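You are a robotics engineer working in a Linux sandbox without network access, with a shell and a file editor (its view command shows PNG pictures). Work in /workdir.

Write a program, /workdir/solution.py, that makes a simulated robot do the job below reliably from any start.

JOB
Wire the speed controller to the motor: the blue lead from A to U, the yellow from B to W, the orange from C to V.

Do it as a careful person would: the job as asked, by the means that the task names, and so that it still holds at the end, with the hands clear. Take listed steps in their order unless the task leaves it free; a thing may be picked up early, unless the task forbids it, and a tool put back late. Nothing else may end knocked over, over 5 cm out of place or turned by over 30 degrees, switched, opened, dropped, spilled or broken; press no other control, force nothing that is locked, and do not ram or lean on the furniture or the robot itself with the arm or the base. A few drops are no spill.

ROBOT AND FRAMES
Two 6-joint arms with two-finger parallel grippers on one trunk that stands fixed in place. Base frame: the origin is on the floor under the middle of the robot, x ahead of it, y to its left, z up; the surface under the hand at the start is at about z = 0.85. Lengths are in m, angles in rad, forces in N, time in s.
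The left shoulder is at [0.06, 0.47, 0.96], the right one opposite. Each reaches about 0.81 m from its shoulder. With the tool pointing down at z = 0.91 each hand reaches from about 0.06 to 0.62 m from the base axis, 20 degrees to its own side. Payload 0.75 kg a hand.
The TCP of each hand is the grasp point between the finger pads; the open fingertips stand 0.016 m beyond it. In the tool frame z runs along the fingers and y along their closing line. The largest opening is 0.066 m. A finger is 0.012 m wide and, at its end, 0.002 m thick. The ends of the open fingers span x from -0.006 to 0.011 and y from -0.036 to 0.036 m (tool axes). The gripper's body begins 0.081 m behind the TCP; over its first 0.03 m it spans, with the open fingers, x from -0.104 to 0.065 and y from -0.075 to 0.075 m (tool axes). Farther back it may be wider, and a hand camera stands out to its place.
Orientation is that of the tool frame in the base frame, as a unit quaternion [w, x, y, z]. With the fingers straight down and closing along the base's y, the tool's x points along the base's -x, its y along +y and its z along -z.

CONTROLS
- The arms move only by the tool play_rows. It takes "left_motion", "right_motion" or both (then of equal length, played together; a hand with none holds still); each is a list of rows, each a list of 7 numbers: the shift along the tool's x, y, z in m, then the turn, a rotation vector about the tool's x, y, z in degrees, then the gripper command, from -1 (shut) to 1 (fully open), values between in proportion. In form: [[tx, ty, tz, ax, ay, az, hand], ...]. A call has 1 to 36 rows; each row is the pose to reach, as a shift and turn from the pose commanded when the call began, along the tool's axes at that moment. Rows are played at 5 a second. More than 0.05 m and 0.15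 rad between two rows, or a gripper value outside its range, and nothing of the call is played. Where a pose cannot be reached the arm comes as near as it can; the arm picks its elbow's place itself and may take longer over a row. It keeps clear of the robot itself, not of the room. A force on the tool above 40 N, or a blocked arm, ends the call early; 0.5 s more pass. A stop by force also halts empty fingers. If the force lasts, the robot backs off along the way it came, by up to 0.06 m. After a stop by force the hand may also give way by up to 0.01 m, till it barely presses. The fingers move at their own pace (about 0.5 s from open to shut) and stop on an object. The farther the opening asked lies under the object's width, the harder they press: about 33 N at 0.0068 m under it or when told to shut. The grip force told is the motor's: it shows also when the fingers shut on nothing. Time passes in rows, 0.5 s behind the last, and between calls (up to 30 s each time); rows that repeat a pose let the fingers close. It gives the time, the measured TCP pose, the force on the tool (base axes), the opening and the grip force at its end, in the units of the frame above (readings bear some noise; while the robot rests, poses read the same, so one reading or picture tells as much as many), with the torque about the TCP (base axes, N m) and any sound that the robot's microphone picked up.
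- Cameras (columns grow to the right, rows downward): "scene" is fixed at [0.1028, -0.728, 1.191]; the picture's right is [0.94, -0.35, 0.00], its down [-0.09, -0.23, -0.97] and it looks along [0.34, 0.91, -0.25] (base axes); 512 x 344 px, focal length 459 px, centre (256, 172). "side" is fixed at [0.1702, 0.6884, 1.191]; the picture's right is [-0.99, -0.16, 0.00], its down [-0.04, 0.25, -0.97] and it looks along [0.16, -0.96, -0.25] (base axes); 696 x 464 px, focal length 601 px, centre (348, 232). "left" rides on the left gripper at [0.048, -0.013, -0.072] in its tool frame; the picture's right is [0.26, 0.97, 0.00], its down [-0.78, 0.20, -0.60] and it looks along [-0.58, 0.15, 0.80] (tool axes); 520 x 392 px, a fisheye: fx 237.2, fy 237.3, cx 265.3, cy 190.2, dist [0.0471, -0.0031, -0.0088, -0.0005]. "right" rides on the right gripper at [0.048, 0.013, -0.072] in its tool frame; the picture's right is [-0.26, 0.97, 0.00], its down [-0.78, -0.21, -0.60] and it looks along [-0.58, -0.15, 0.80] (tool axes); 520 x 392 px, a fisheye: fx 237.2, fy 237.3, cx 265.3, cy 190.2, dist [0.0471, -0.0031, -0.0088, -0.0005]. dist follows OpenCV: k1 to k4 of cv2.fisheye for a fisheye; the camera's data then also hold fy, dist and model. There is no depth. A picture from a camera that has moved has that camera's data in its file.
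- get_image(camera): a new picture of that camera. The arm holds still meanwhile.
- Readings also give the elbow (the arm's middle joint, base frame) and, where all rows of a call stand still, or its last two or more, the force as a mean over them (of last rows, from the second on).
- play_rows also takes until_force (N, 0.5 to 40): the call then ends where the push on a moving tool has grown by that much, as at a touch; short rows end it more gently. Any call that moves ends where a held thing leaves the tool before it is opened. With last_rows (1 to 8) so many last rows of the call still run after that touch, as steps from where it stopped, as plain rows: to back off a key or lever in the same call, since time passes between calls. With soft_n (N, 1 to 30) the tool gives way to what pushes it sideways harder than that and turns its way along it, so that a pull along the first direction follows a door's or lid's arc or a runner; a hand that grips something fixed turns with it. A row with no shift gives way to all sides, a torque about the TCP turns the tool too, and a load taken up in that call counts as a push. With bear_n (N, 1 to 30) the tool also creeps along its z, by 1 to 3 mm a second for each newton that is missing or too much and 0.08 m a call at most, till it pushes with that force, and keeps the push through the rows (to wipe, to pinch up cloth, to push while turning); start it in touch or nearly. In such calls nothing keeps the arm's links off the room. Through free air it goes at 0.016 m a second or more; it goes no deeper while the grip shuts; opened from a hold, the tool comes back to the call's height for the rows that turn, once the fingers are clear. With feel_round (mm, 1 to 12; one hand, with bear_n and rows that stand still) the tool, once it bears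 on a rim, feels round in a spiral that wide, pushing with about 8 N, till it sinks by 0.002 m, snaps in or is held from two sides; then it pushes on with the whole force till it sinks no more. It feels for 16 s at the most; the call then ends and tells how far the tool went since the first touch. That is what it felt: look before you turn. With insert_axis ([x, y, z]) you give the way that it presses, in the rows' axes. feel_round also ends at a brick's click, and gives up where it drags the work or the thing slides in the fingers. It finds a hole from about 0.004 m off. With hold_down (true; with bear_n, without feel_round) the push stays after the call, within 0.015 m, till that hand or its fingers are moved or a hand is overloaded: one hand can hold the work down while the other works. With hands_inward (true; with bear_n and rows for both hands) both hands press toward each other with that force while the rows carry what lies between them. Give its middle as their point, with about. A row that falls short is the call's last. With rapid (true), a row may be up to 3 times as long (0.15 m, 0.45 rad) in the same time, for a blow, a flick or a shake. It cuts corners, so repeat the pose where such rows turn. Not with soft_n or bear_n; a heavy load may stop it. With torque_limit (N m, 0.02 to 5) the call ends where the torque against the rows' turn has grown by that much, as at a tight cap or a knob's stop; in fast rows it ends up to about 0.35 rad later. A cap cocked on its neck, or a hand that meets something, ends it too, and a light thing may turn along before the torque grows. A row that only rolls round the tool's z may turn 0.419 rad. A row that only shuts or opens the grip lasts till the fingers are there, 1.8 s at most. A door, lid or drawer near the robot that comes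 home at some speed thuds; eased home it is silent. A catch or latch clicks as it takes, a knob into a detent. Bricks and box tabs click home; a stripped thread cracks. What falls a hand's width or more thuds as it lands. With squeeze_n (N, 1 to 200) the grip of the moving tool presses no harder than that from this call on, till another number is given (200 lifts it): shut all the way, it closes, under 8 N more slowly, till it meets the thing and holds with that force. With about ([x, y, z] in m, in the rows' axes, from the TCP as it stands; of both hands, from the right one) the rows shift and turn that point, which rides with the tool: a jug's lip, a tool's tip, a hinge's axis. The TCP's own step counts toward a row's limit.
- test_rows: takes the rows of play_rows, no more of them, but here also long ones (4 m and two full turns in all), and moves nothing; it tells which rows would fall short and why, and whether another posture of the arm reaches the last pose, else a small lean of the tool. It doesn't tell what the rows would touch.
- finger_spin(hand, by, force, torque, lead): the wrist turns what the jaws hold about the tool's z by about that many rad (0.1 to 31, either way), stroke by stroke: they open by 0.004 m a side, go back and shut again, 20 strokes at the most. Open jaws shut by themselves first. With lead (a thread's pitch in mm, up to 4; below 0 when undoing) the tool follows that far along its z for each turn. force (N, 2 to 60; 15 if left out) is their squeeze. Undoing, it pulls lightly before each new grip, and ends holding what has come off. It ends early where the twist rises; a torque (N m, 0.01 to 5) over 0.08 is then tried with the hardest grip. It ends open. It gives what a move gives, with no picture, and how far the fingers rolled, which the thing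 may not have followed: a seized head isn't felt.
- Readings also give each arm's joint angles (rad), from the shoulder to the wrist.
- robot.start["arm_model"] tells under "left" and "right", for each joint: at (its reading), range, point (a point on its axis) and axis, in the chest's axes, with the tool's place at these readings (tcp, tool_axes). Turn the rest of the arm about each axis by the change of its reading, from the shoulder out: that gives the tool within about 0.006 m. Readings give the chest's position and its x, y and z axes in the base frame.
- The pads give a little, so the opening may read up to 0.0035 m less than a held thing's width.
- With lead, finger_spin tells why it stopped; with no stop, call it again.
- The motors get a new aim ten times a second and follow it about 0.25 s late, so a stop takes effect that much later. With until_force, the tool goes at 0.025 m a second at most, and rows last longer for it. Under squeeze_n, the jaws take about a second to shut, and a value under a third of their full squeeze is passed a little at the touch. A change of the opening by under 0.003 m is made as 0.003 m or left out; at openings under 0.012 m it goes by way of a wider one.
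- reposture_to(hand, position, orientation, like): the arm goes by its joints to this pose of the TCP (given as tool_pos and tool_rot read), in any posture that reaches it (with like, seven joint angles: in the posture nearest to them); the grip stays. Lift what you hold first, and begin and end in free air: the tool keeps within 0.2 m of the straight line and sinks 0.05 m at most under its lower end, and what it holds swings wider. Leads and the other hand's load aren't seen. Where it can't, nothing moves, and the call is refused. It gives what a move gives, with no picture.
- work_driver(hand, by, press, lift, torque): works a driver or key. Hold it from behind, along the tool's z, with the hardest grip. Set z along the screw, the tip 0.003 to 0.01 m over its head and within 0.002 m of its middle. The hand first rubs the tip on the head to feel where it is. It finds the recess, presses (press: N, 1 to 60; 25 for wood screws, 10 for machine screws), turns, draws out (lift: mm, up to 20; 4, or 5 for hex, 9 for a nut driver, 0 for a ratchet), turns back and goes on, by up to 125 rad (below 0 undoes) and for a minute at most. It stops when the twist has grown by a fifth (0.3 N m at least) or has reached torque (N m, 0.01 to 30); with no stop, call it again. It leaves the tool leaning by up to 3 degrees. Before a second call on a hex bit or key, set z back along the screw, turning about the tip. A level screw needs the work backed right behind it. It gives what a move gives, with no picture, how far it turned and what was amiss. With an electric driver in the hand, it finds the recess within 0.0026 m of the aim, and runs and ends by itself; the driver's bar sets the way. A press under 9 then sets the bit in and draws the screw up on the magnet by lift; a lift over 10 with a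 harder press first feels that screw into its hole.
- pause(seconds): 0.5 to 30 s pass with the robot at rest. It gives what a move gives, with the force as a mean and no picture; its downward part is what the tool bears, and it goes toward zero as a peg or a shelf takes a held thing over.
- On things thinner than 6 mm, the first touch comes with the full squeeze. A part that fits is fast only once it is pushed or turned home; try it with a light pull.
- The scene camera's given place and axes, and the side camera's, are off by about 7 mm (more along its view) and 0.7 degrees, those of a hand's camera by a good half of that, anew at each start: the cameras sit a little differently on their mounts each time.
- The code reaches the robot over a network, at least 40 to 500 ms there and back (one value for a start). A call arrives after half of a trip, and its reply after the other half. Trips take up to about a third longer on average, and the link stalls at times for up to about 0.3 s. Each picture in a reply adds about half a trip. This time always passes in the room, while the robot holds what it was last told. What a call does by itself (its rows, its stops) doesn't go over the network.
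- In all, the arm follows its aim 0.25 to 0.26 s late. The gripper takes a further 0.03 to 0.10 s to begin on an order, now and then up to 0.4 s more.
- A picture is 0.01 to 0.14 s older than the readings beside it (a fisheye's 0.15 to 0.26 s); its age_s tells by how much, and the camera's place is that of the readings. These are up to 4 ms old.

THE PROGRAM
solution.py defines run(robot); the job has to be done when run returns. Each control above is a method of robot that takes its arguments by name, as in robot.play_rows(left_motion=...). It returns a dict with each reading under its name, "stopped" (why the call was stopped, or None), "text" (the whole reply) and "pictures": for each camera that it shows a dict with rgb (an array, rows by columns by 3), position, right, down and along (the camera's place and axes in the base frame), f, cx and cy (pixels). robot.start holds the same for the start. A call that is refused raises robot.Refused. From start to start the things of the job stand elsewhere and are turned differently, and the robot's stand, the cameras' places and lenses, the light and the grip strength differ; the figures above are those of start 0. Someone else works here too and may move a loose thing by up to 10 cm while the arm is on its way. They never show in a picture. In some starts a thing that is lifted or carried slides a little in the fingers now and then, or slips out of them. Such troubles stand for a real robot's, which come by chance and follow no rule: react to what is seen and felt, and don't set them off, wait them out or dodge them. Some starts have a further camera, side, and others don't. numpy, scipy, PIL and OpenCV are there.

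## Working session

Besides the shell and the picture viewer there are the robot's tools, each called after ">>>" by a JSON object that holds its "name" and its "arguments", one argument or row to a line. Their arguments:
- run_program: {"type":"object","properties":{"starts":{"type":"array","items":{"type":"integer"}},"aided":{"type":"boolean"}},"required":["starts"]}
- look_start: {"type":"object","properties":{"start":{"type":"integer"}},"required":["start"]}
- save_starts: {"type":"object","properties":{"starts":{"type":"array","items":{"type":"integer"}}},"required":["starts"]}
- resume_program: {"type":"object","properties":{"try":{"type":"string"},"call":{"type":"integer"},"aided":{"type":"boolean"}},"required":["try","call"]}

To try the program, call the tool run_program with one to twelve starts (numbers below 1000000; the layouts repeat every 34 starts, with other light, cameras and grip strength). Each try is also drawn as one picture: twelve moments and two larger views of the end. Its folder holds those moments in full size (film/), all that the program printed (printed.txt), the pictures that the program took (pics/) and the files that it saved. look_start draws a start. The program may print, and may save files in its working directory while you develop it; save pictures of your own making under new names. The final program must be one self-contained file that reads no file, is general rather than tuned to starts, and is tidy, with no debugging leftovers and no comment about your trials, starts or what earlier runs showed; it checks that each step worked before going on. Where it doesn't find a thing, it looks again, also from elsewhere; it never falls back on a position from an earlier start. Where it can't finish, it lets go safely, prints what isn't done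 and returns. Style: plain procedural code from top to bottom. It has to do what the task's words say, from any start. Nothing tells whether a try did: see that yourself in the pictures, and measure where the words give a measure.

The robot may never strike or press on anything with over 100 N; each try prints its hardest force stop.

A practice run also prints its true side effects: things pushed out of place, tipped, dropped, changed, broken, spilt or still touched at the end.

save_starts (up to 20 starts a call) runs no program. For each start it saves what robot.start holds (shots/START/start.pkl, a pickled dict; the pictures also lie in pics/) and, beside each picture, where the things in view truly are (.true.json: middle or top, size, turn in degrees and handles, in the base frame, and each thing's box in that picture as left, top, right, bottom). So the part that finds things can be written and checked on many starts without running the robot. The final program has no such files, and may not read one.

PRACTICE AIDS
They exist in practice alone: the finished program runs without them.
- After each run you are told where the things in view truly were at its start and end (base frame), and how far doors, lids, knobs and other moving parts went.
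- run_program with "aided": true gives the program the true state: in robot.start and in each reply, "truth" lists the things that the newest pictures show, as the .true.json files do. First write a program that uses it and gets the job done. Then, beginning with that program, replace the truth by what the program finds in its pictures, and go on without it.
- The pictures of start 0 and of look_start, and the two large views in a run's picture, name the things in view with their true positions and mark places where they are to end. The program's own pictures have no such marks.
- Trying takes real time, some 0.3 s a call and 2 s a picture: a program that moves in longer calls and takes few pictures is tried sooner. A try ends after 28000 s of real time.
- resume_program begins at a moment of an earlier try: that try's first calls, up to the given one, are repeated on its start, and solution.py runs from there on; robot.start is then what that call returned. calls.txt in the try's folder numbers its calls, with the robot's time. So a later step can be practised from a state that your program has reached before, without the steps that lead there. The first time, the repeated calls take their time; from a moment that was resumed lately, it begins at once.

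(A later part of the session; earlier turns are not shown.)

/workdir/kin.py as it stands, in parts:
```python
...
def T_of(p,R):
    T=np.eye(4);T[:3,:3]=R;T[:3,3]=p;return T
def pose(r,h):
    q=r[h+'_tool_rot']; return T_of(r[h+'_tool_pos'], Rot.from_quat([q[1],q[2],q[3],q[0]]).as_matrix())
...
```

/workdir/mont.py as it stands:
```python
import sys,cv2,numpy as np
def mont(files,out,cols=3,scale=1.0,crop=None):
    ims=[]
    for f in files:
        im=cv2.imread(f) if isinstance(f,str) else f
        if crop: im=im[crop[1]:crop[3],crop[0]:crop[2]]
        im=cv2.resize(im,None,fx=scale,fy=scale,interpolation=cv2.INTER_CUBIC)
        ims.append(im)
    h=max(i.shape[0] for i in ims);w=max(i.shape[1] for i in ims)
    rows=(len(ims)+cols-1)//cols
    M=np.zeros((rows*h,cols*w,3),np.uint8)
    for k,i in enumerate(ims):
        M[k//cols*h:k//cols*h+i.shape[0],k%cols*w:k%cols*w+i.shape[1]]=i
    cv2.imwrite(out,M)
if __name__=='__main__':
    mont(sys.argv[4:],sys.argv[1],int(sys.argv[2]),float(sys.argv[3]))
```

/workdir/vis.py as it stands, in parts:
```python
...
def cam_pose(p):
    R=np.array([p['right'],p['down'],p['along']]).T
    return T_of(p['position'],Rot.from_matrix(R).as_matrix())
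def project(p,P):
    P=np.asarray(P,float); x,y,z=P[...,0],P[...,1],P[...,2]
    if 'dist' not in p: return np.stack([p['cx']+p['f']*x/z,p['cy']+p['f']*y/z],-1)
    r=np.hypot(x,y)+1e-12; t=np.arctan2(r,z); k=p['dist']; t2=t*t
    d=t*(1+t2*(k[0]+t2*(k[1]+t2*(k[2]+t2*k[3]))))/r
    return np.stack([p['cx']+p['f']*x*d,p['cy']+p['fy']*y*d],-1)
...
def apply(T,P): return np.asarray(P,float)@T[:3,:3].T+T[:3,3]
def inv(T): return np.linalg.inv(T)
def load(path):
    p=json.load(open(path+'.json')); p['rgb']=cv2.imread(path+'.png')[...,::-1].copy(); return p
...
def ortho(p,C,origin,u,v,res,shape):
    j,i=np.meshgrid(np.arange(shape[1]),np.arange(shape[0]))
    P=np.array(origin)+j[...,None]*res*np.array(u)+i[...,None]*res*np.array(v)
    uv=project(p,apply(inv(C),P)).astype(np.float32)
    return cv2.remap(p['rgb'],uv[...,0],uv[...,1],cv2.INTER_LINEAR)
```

View /workdir/v/a.png

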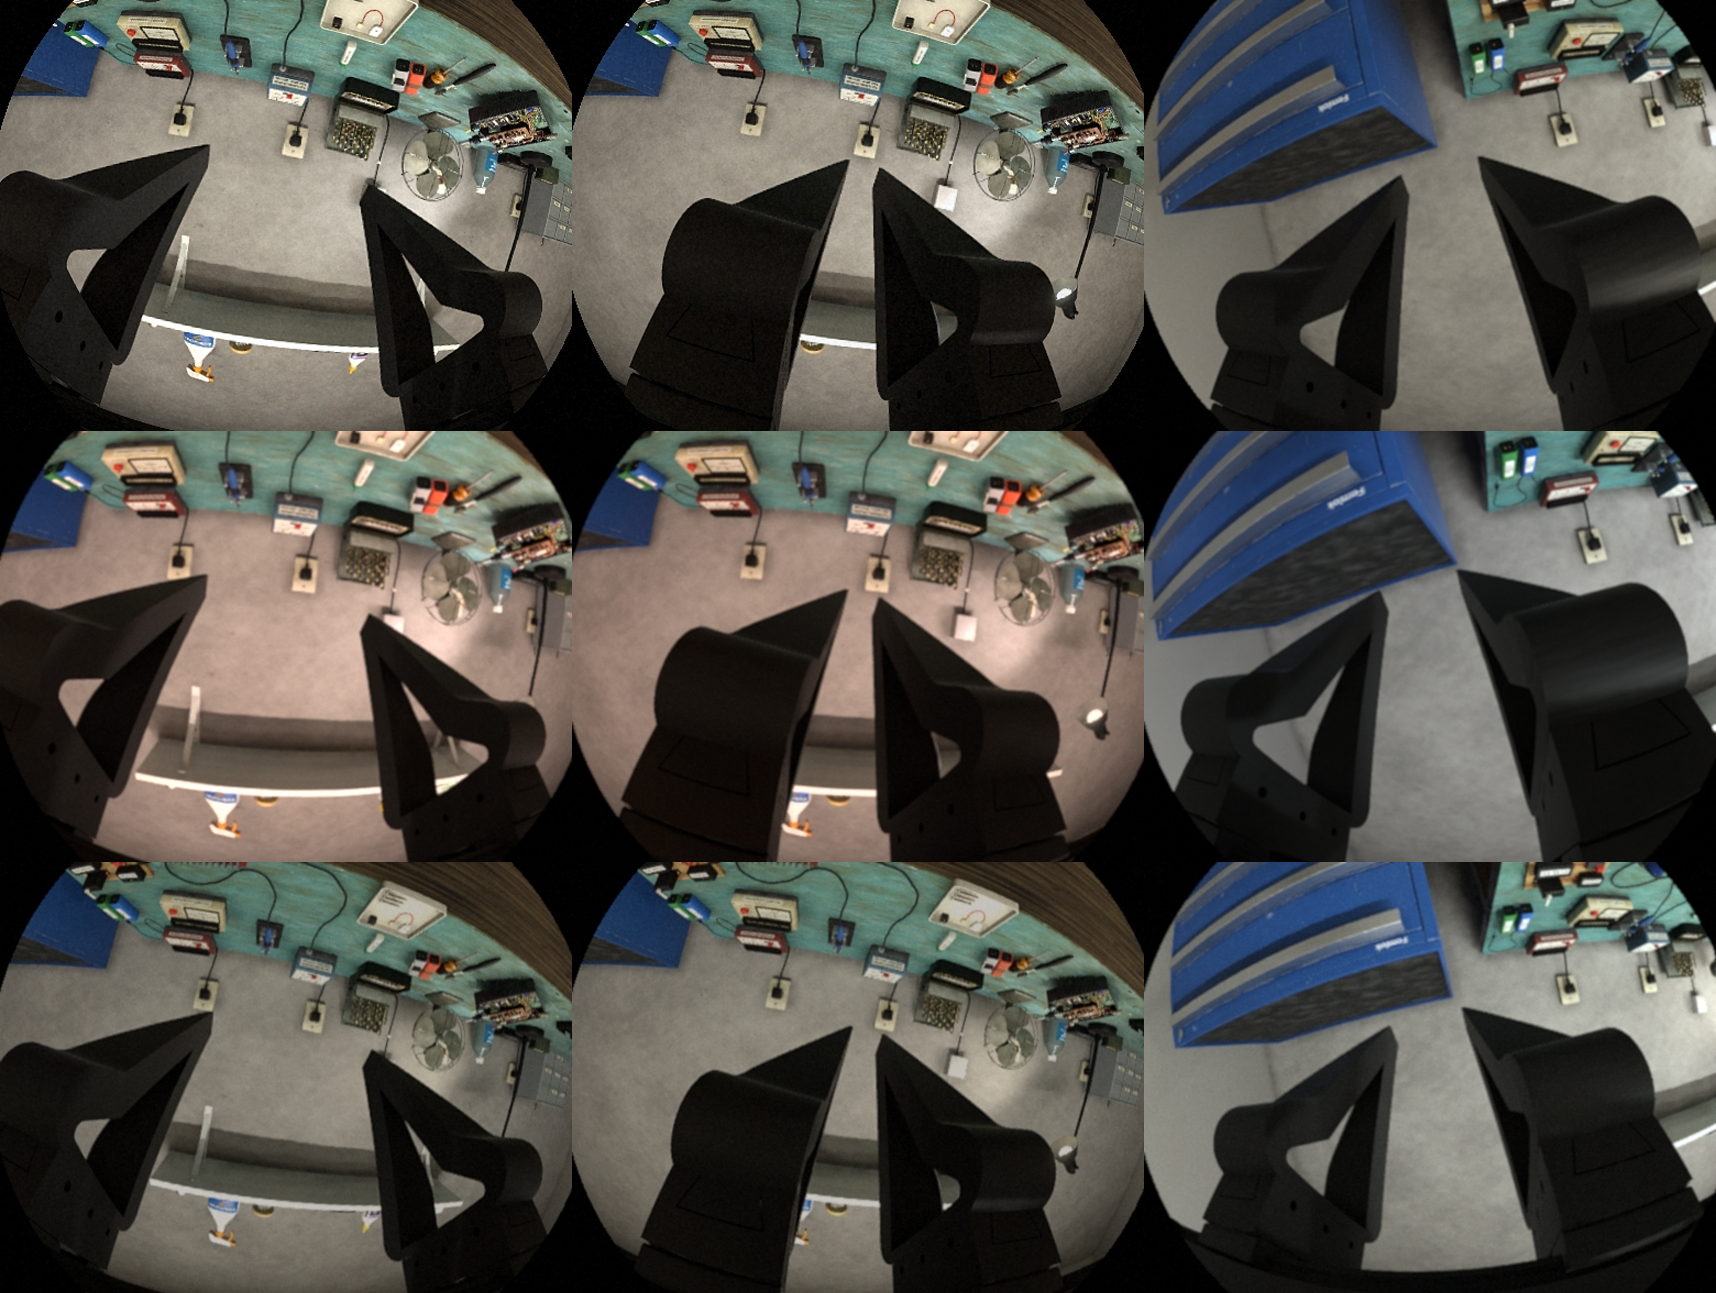

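```bash
cd /workdir; cat > zoom.py <<'E'
import cv2,numpy as np
def zoom(rgb,x0,y0,x1,y1,s,gamma=1.0,grid=20,pts=(),lines=()):
    im=(255*(rgb[y0:y1,x0:x1,::-1]/255.)**gamma).astype(np.uint8)
    im=cv2.resize(im,None,fx=s,fy=s,interpolation=cv2.INTER_CUBIC)
    f=lambda p:(int(round(((p[0]-x0+0.5)*s-0.5)*8)),int(round(((p[1]-y0+0.5)*s-0.5)*8)))
    if grid:
        for x in range((x0//grid+1)*grid,x1,grid):
            cv2.putText(im,str(x),(int((x-x0)*s)-12,12),0,0.45,(0,255,255),1)
            for y in range((y0//grid+1)*grid,y1,grid): cv2.circle(im,f((x,y)),8,(0,255,255),-1,cv2.LINE_AA,3)
        for y in range((y0//grid+1)*grid,y1,grid): cv2.putText(im,str(y),(0,int((y-y0)*s)+5),0,0.45,(0,255,255),1)
    for P,c in pts:
        for p in P:
            if np.all(np.abs(p)<5000): cv2.circle(im,f(p),10,c,-1,cv2.LINE_AA,3)
    for P,c in lines:
        cv2.polylines(im,[np.array([f(p) for p in np.clip(P,-3000,3000)])],False,c,1,cv2.LINE_AA,3)
    return im
E
python3 - <<'E'
import pickle
from zoom import *
from mont import mont
L,st,P=pickle.load(open('runs/006_start12/log.pkl','rb'))
mont([zoom(P[k]['p']['rgb'],60,110,460,380,2.5,0.45) for k in [0,1,2,3]],'v/a.png',2)
print([P[k]['r'][P[k]['cam']+'_grip_width'] for k in range(6)])
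E
```

```text
[0.066, 0.03, 0.012, 0.066, 0.03, 0.012]
```

View /workdir/v/a.png

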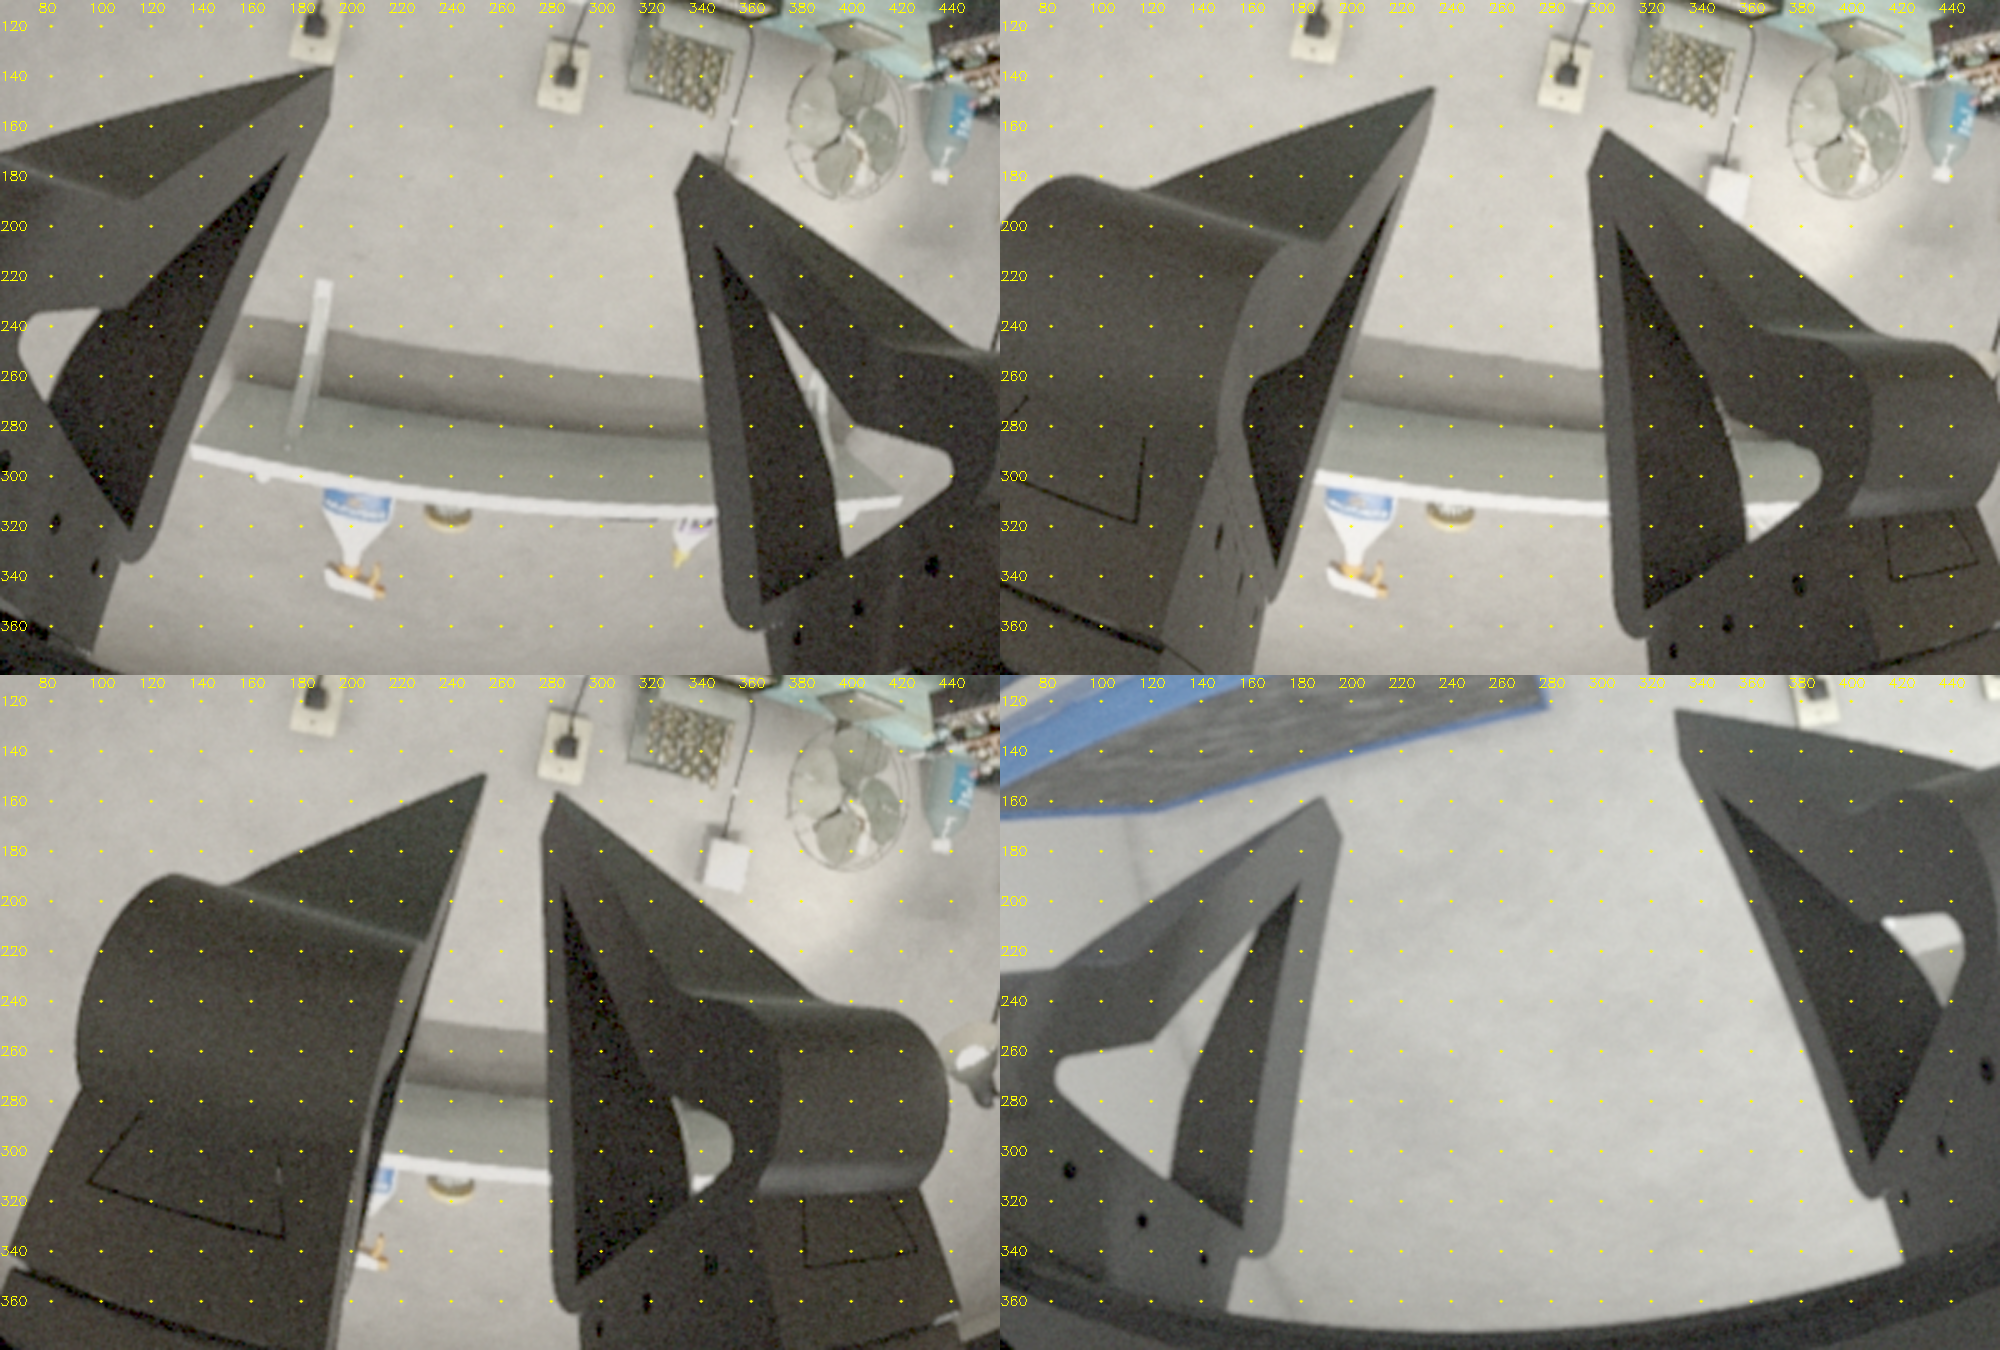

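```bash
cd /workdir; cat > fing.py <<'E'
import pickle
from vis import *
from zoom import *
from mont import mont
from scipy.optimize import least_squares
from scipy.ndimage import map_coordinates
np.set_printoptions(linewidth=200,precision=4,suppress=True)
D={s:pickle.load(open(f'runs/006_start{s}/log.pkl','rb'))[2] for s in [0,7,12]}
# nominal mounts
MN={}
for h in ['left','right']:
    Xs=[inv(pose(e['r'],h))@cam_pose(e['p']) for s in D for e in D[s] if e['cam']==h]
    MN[h]=T_of(np.mean([X[:3,3] for X in Xs],0),Rot.from_matrix([X[:3,:3] for X in Xs]).mean().as_matrix())
    print(h,MN[h],np.std([X[:3,3] for X in Xs],0))
p=D[12][0]['p']
obs={'a':[(-1,.066,193,136),(-1,.03,234,144),(-1,.012,254,149),(1,.066,338,170.5),(1,.03,302,161),(1,.012,282.5,156)],
'b':[(-1,.066,192,156),(1,.066,330,186),(1,.03,295,177),(1,.012,277,173)],
'c':[(-1,.066,119,329),(1,.066,349,350),(1,.03,305,355),(1,.012,282,355)],
'd':[(1,.03,410,243),(1,.012,387,239),(-1,.03,118,185),(-1,.012,152,193)],
'e':[(1,.03,437,248),(1,.012,413,244),(-1,.03,92,179),(-1,.012,130,189)],
'f':[(-1,.012,226,217),(-1,.012,205,305)]}
def pt(q,s,w): return np.array([q[0],s*(w/2+q[1]),q[2]])
def res(x):
    T=MN['left']@T_of(x[:3],Rot.from_rotvec(x[3:6]).as_matrix()); r=list(x[:3]/0.004)+list(x[3:6]/0.007)
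    for i,k in enumerate('abcde'):
        for s,w,u,v in obs[k]: r+=list(project(p,apply(inv(T),pt(x[6+3*i:9+3*i],s,w)))-[u,v])
    return np.array(r)
o=least_squares(res,np.r_[np.zeros(6),np.tile([0,0,0.0],5)]); print(o.x[:6],o.x[6:].reshape(-1,3),np.abs(o.fun).max())
pickle.dump(MN,open('MN.pkl','wb'))
E
python3 fing.py
```

```text
left [[ 0.2557 -0.7761 -0.5765  0.0487]
 [ 0.9668  0.2057  0.1518 -0.0126]
 [ 0.0007 -0.5961  0.8029 -0.0712]
 [ 0.      0.      0.      1.    ]] [0.0005 0.0003 0.0004]
right [[-0.2562 -0.7759 -0.5764  0.0484]
 [ 0.9666 -0.2052 -0.1534  0.0129]
 [ 0.0007 -0.5965  0.8026 -0.0723]
 [ 0.      0.      0.      1.    ]] [0.0002 0.0002 0.0002]
[-0.0013 -0.0003 -0.0002 -0.0006  0.0045 -0.0026] [[ 0.003   0.0004  0.0204]
 [-0.0056 -0.0002  0.019 ]
 [-0.0336  0.0081 -0.0488]
 [ 0.0127  0.0247 -0.0314]
 [ 0.0185  0.0266 -0.0381]] 3.4063479365787543
```

```bash
cd /workdir; cat > fing2.py <<'E'
import pickle
from vis import *
from zoom import *
from mont import mont
from scipy.optimize import least_squares
from scipy.ndimage import map_coordinates
np.set_printoptions(linewidth=200,precision=4,suppress=True)
D={s:pickle.load(open(f'runs/006_start{s}/log.pkl','rb'))[2] for s in [0,7,12]}
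MN=pickle.load(open('MN.pkl','rb'))
cams=[(s,h) for s in D for h in ['left','right']]
V=[(cams.index((s,e['cam'])),e) for s in D for e in D[s] if e['tag']=='wall']
def pt(q,s,w): return np.array([q[0],s*(w/2+q[1]),q[2]])
def edges(m,h,w):
    a,b,c,d=m.reshape(4,3); E=[]
    near=-1 if h=='left' else 1
    for s in (-1,1):
        E.append((pt(d,s,w),pt(a,s,w),s,np.linspace(0.2,0.93,14)))
        if s!=near or w>0.05:
            E.append((pt(a,s,w),pt(b,s,w),s,np.linspace(0.25,0.75,4)))
            E.append((pt(b,s,w),pt(c,s,w),s,np.linspace(0.06,0.95,16)))
    return E
def pts(x,ci,e):
    h=e['cam']; w=e['r'][h+'_grip_width']; y=x[12+6*ci:18+6*ci]
    T=inv(MN[h]@T_of(y[:3],Rot.from_rotvec(y[3:]).as_matrix()))
    U=[];N=[]
    for A,B,s,t in edges(x[:12],h,w):
        u=project(e['p'],apply(T,A+t[:,None]*(B-A))); d=project(e['p'],apply(T,A+(t[:,None]+1e-3)*(B-A)))-u
        d/=np.linalg.norm(d,axis=1)[:,None]; U.append(u); N.append(-s*np.c_[d[:,1],-d[:,0]])
    return np.vstack(U),np.vstack(N)
x=np.r_[0.003,0.0004,0.0204,-0.0056,-0.0002,0.019,-0.0336,0.0081,-0.0488,0.0127,0.0247,-0.0314,np.zeros(36)]
x0=x.copy()
for reach in [22,14,8,4,3,3]:
    tg=[]
    for ci,e in V:
        g=cv2.GaussianBlur(e['p']['rgb'].max(2).astype(np.float32),(0,0),0.8)
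        u,n=pts(x,ci,e); t=np.arange(-reach-1,reach+1.01,0.25)
        q=u[:,None]+t[None,:,None]*n[:,None]; pr=map_coordinates(g,[q[...,1],q[...,0]],order=1)
        gr=(pr[:,8:]-pr[:,:-8])*(pr[:,:-8]<70); 
        if reach>5: gr=gr/(pr[:,8:]+pr[:,:-8]+20)*200
        k=gr.argmax(1); tg.append((u+t[4:-4][k,None]*n,n,gr.max(1)>20))
    def res(x):
        r=[(x[12:].reshape(6,6)/[.003,.003,.004,.005,.005,.005]).ravel()*0.5,(x[:12]-x0[:12])/0.02]
        for (ci,e),(q,n,ok) in zip(V,tg): r.append((((pts(x,ci,e)[0]-q)*n).sum(1))[ok])
        return np.concatenate(r)
    o=least_squares(res,x,loss='cauchy',f_scale=max(0.5,reach/5),x_scale=0.001,max_nfev=12); x=o.x
    print(reach,np.median(np.abs(o.fun[48:])),np.percentile(np.abs(o.fun[48:]),90),len(o.fun))
print(x[:12].reshape(4,3)); print(x[12:].reshape(6,6))
mont([zoom(e['p']['rgb'],60,110,460,380,1.6,0.45,0,[(pts(x,ci,e)[0],(0,0,255))]) for ci,e in V[6:15]],'v/a.png',3)
pickle.dump(x,open('fing.pkl','wb'))
E
time python3 fing2.py
```

```text
22 0.39672656166204234 1.9727990574319871 1017
14 0.22252274088514645 0.9215894577350634 1032
8 0.17870981001536795 0.49577305382844905 1000
4 0.16770876415108793 0.422324936741668 1021
3 0.19075590162581463 0.4589490781201145 1002
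3 0.1897063350236992 0.3977845787947534 1029
[[ 0.0051  0.0006  0.0218]
 [-0.0042 -0.0001  0.0193]
 [-0.0319  0.0077 -0.055 ]
 [ 0.0149  0.0237 -0.0293]]
[[ 0.0005 -0.0003 -0.0016 -0.0019  0.0066 -0.0033]
 [-0.0011 -0.0025  0.0026  0.0001 -0.0113 -0.0023]
 [-0.     -0.0001  0.0011  0.0016  0.0154 -0.0005]
 [ 0.0062  0.0034  0.0051 -0.0012 -0.0048  0.0038]
 [-0.0002 -0.0018 -0.0019  0.0013  0.0002 -0.0005]
 [ 0.0046  0.0028 -0.0028 -0.003  -0.0128 -0.0032]]
real	0m17.447s
user	0m22.654s
sys	0m0.116s
```

View /workdir/v/a.png

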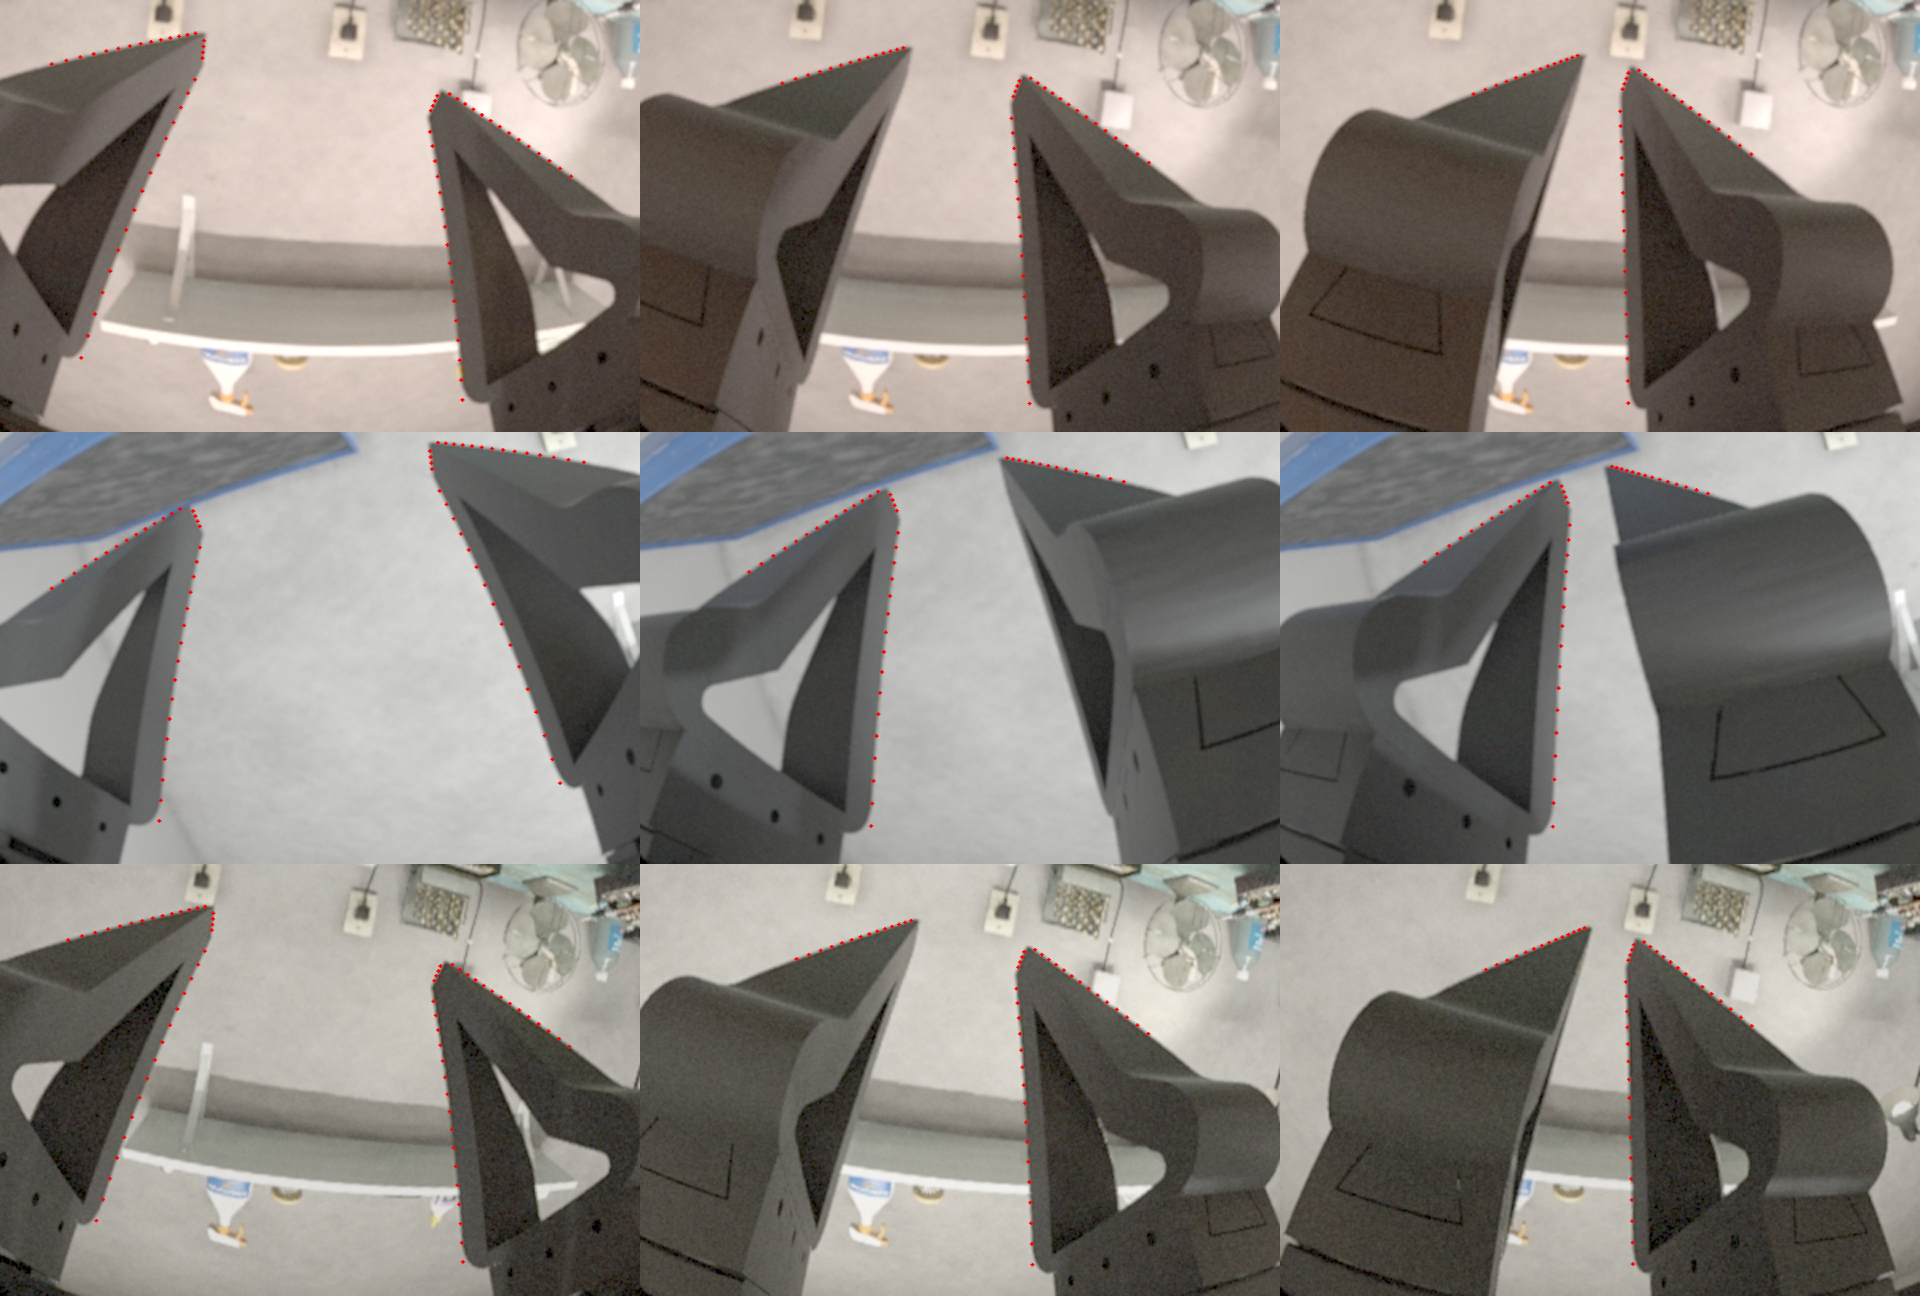

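```bash
cd /workdir; cat > st1.py <<'E'
import pickle
from vis import *
from zoom import *
from mont import mont
D={s:pickle.load(open(f'runs/006_start{s}/log.pkl','rb'))[2] for s in [0,7,12]}
ims=[]
for s,ks in [(0,[8,9,14,21,26]),(7,[8,21]),(12,[8,21])]:
  for k in ks:
    e=D[s][k]; c=np.array([t for t in pickle.load(open(f'runs/006_start{s}/log.pkl','rb'))[1]['truth'] if t['name']=='motor test stand'][0]['centre'])
    o=ortho(e['p'],cam_pose(e['p']),[c[0]-0.032,c[1]+0.18,0.94],[0,-1,0],[0,0,-1],0.0005,(220,720))
    ims.append(zoom(o,0,0,720,220,1.4,0.8,40))
mont(ims[:8],'v/a.png',2)
E
python3 st1.py
```

```text
(no output)
```

View /workdir/v/a.png

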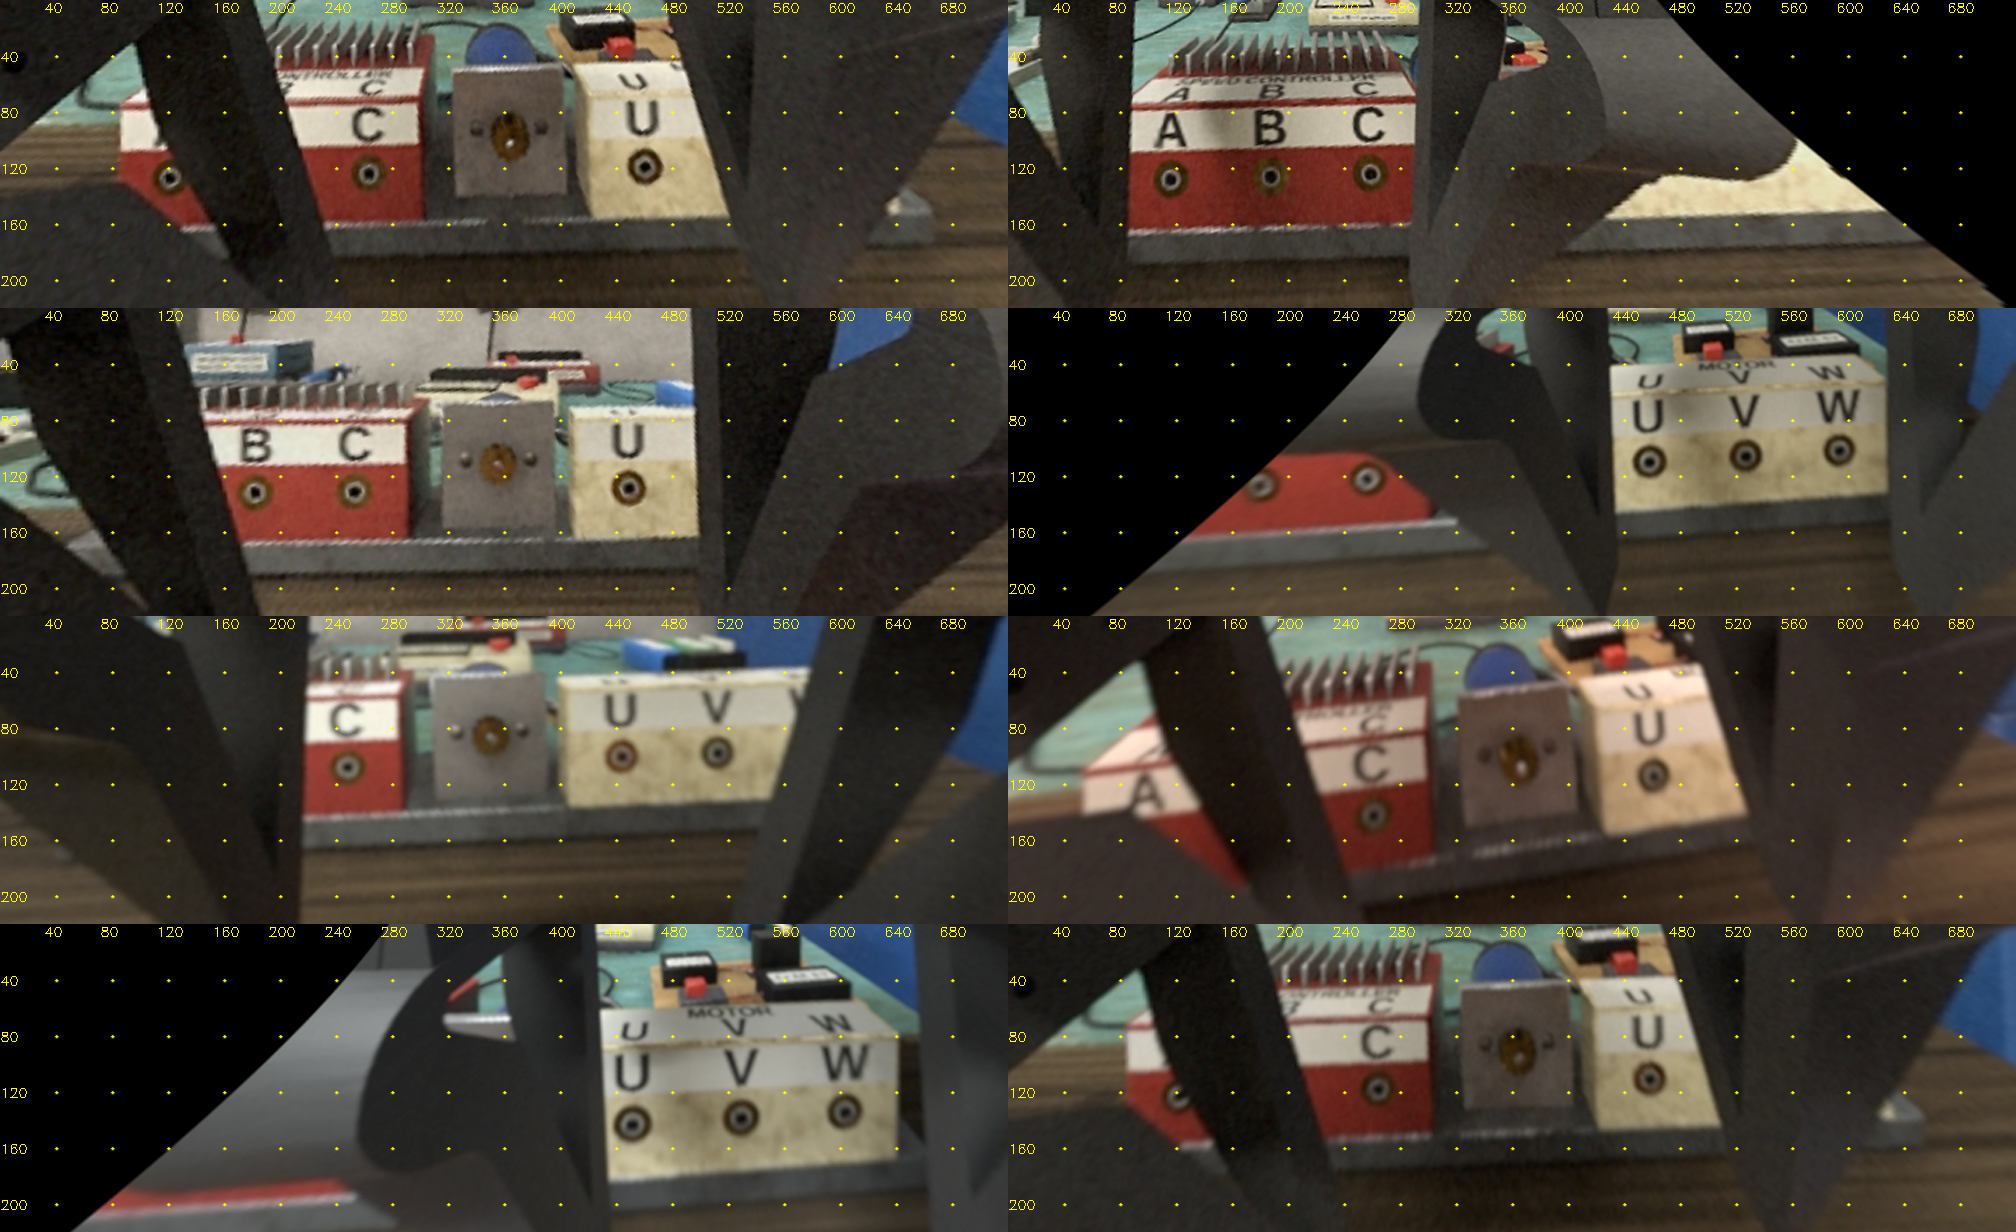

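```bash
cd /workdir; cat > per.py <<'E'
import cv2
import numpy as np
from scipy.ndimage import map_coordinates
from scipy.spatial.transform import Rotation as Rot

# ---------------------------------------------------------------- geometry

def frame(position=(0, 0, 0), rotation=np.eye(3)):
    T = np.eye(4)
    T[:3, :3], T[:3, 3] = rotation, position
    return T


def turn(vector):
    return cv2.Rodrigues(np.asarray(vector, float))[0]


def turn_vector(R):
    return Rot.from_matrix(R).as_rotvec()


def inverse(T):
    return frame(-T[:3, :3].T @ T[:3, 3], T[:3, :3].T)


def carry(T, points):
    return np.asarray(points, float) @ T[:3, :3].T + T[:3, 3]


def nudged(T, x):
    """T shifted by x[:3] and turned by x[3:], both along its own axes."""
    return T @ frame(x[:3], turn(x[3:]))


def unit(v):
    v = np.asarray(v, float)
    return v / (np.linalg.norm(v, axis=-1, keepdims=True) + 1e-12)


def project(view, points):
    """Pixels of points that are given in the camera's frame."""
    x, y, z = points[..., 0], points[..., 1], points[..., 2]
    if "dist" in view:
        r = np.hypot(x, y) + 1e-12
        t, k = np.arctan2(r, z), view["dist"]
        s = t * t
        scale = t * (1 + s * (k[0] + s * (k[1] + s * (k[2] + s * k[3])))) / r
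    else:
        scale = 1 / np.maximum(z, 1e-3)
    return np.stack([view["cx"] + view["f"] * x * scale, view["cy"] + view.get("fy", view["f"]) * y * scale], -1)


def sample(field, pixels, outside=0.0):
    return map_coordinates(field, [pixels[..., 1], pixels[..., 0]], order=1, cval=outside)


def blur(image, sigma):
    return cv2.GaussianBlur(image.astype(np.float32), (0, 0), sigma)


def ramp(value, low, high):
    return np.clip((value - low) / (high - low), 0, 1).astype(np.float32)
E
cat > st2.py <<'E'
import pickle,sys
from per import *
from vis import cam_pose
from kin import pose
from zoom import *
from mont import mont
np.set_printoptions(linewidth=200,precision=4,suppress=True)
D={s:pickle.load(open(f'runs/006_start{s}/log.pkl','rb'))[2] for s in [0,7,12]}
for s,k,pts in [(0,9,0),(7,21,0),(7,9,0),(12,21,0)]:
    e=D[s][k]
import glob
# colour statistics over all start pictures
ims=[]
for s in range(34):
    d=pickle.load(open(f'shots/{s}/start.pkl','rb'))
    for c in ['left','right','scene']:
        rgb=d['pictures'][c]['rgb']; hsv=cv2.cvtColor(blur(rgb,0.6)/255,cv2.COLOR_RGB2HSV)
        T=__import__('json').load(open(f'shots/{s}/pics/000_{c}.true.json'))['things']
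        out={}
        for t in T:
            b=t['box']; z=hsv[max(0,b[1]-12):b[3]+12,max(0,b[0]-12):b[2]+12].reshape(-1,3).copy()
            if len(z)==0: continue
            z[:,0]=(z[:,0]+60)%360-60
            n=t['name'].split()[0]
            if 'plug' in t['name'] and n in('blue','yellow','orange'):
                lo,hi={'blue':(190,250),'yellow':(34,70),'orange':(5,33)}[n]
                z=z[(z[:,0]>lo)&(z[:,0]<hi)]
                if len(z)>40:
                    z=z[np.argsort(-z[:,1]*z[:,2])[:25]]
                    if z[:,2].mean()>.4: out[n]=np.median(z,0)
            if n=='motor':
                z=z[(z[:,0]>-25)&(z[:,0]<11)&(z[:,1]>0.55)&(z[:,2]>0.2)]
                if len(z)>60: out['red']=np.median(z,0)
        ims.append(out)
for n in ['blue','yellow','orange','red']:
    a=np.array([o[n] for o in ims if n in o]); print(n,len(a)); print(np.percentile(a,[0,5,50,95,100],axis=0).T)
E
python3 st2.py
```

```text
Traceback (most recent call last):
  File "/workdir/st2.py", line 21, in <module>
    b=t['box']; z=hsv[max(0,b[1]-12):b[3]+12,max(0,b[0]-12):b[2]+12].reshape(-1,3).copy()
      ~^^^^^^^
KeyError: 'box'
```

```bash
cd /workdir; sed -i "s/^        for t in T:/        for t in [t for t in T if 'box' in t]:/" st2.py; python3 st2.py
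```

```text
blue 100
[[213.6124 217.1817 220.3682 222.4573 223.2965]
 [  0.5135   0.559    0.643    0.6908   0.7261]
 [  0.5201   0.7146   0.841    0.9843   0.9925]]
yellow 98
[[39.8869 43.5533 47.6673 51.8034 56.7318]
 [ 0.4431  0.6456  0.7542  0.8218  0.8386]
 [ 0.5504  0.735   0.9364  0.9934  0.9974]]
orange 98
[[18.191  19.712  22.009  25.0715 28.201 ]
 [ 0.5476  0.5992  0.7435  0.8043  0.8164]
 [ 0.4116  0.8022  0.956   0.9946  0.9973]]
red 80
[[3.4771 4.0482 5.6501 7.3109 8.0301]
 [0.621  0.6568 0.7218 0.7743 0.7821]
 [0.2707 0.2909 0.3912 0.5544 0.6551]]
```

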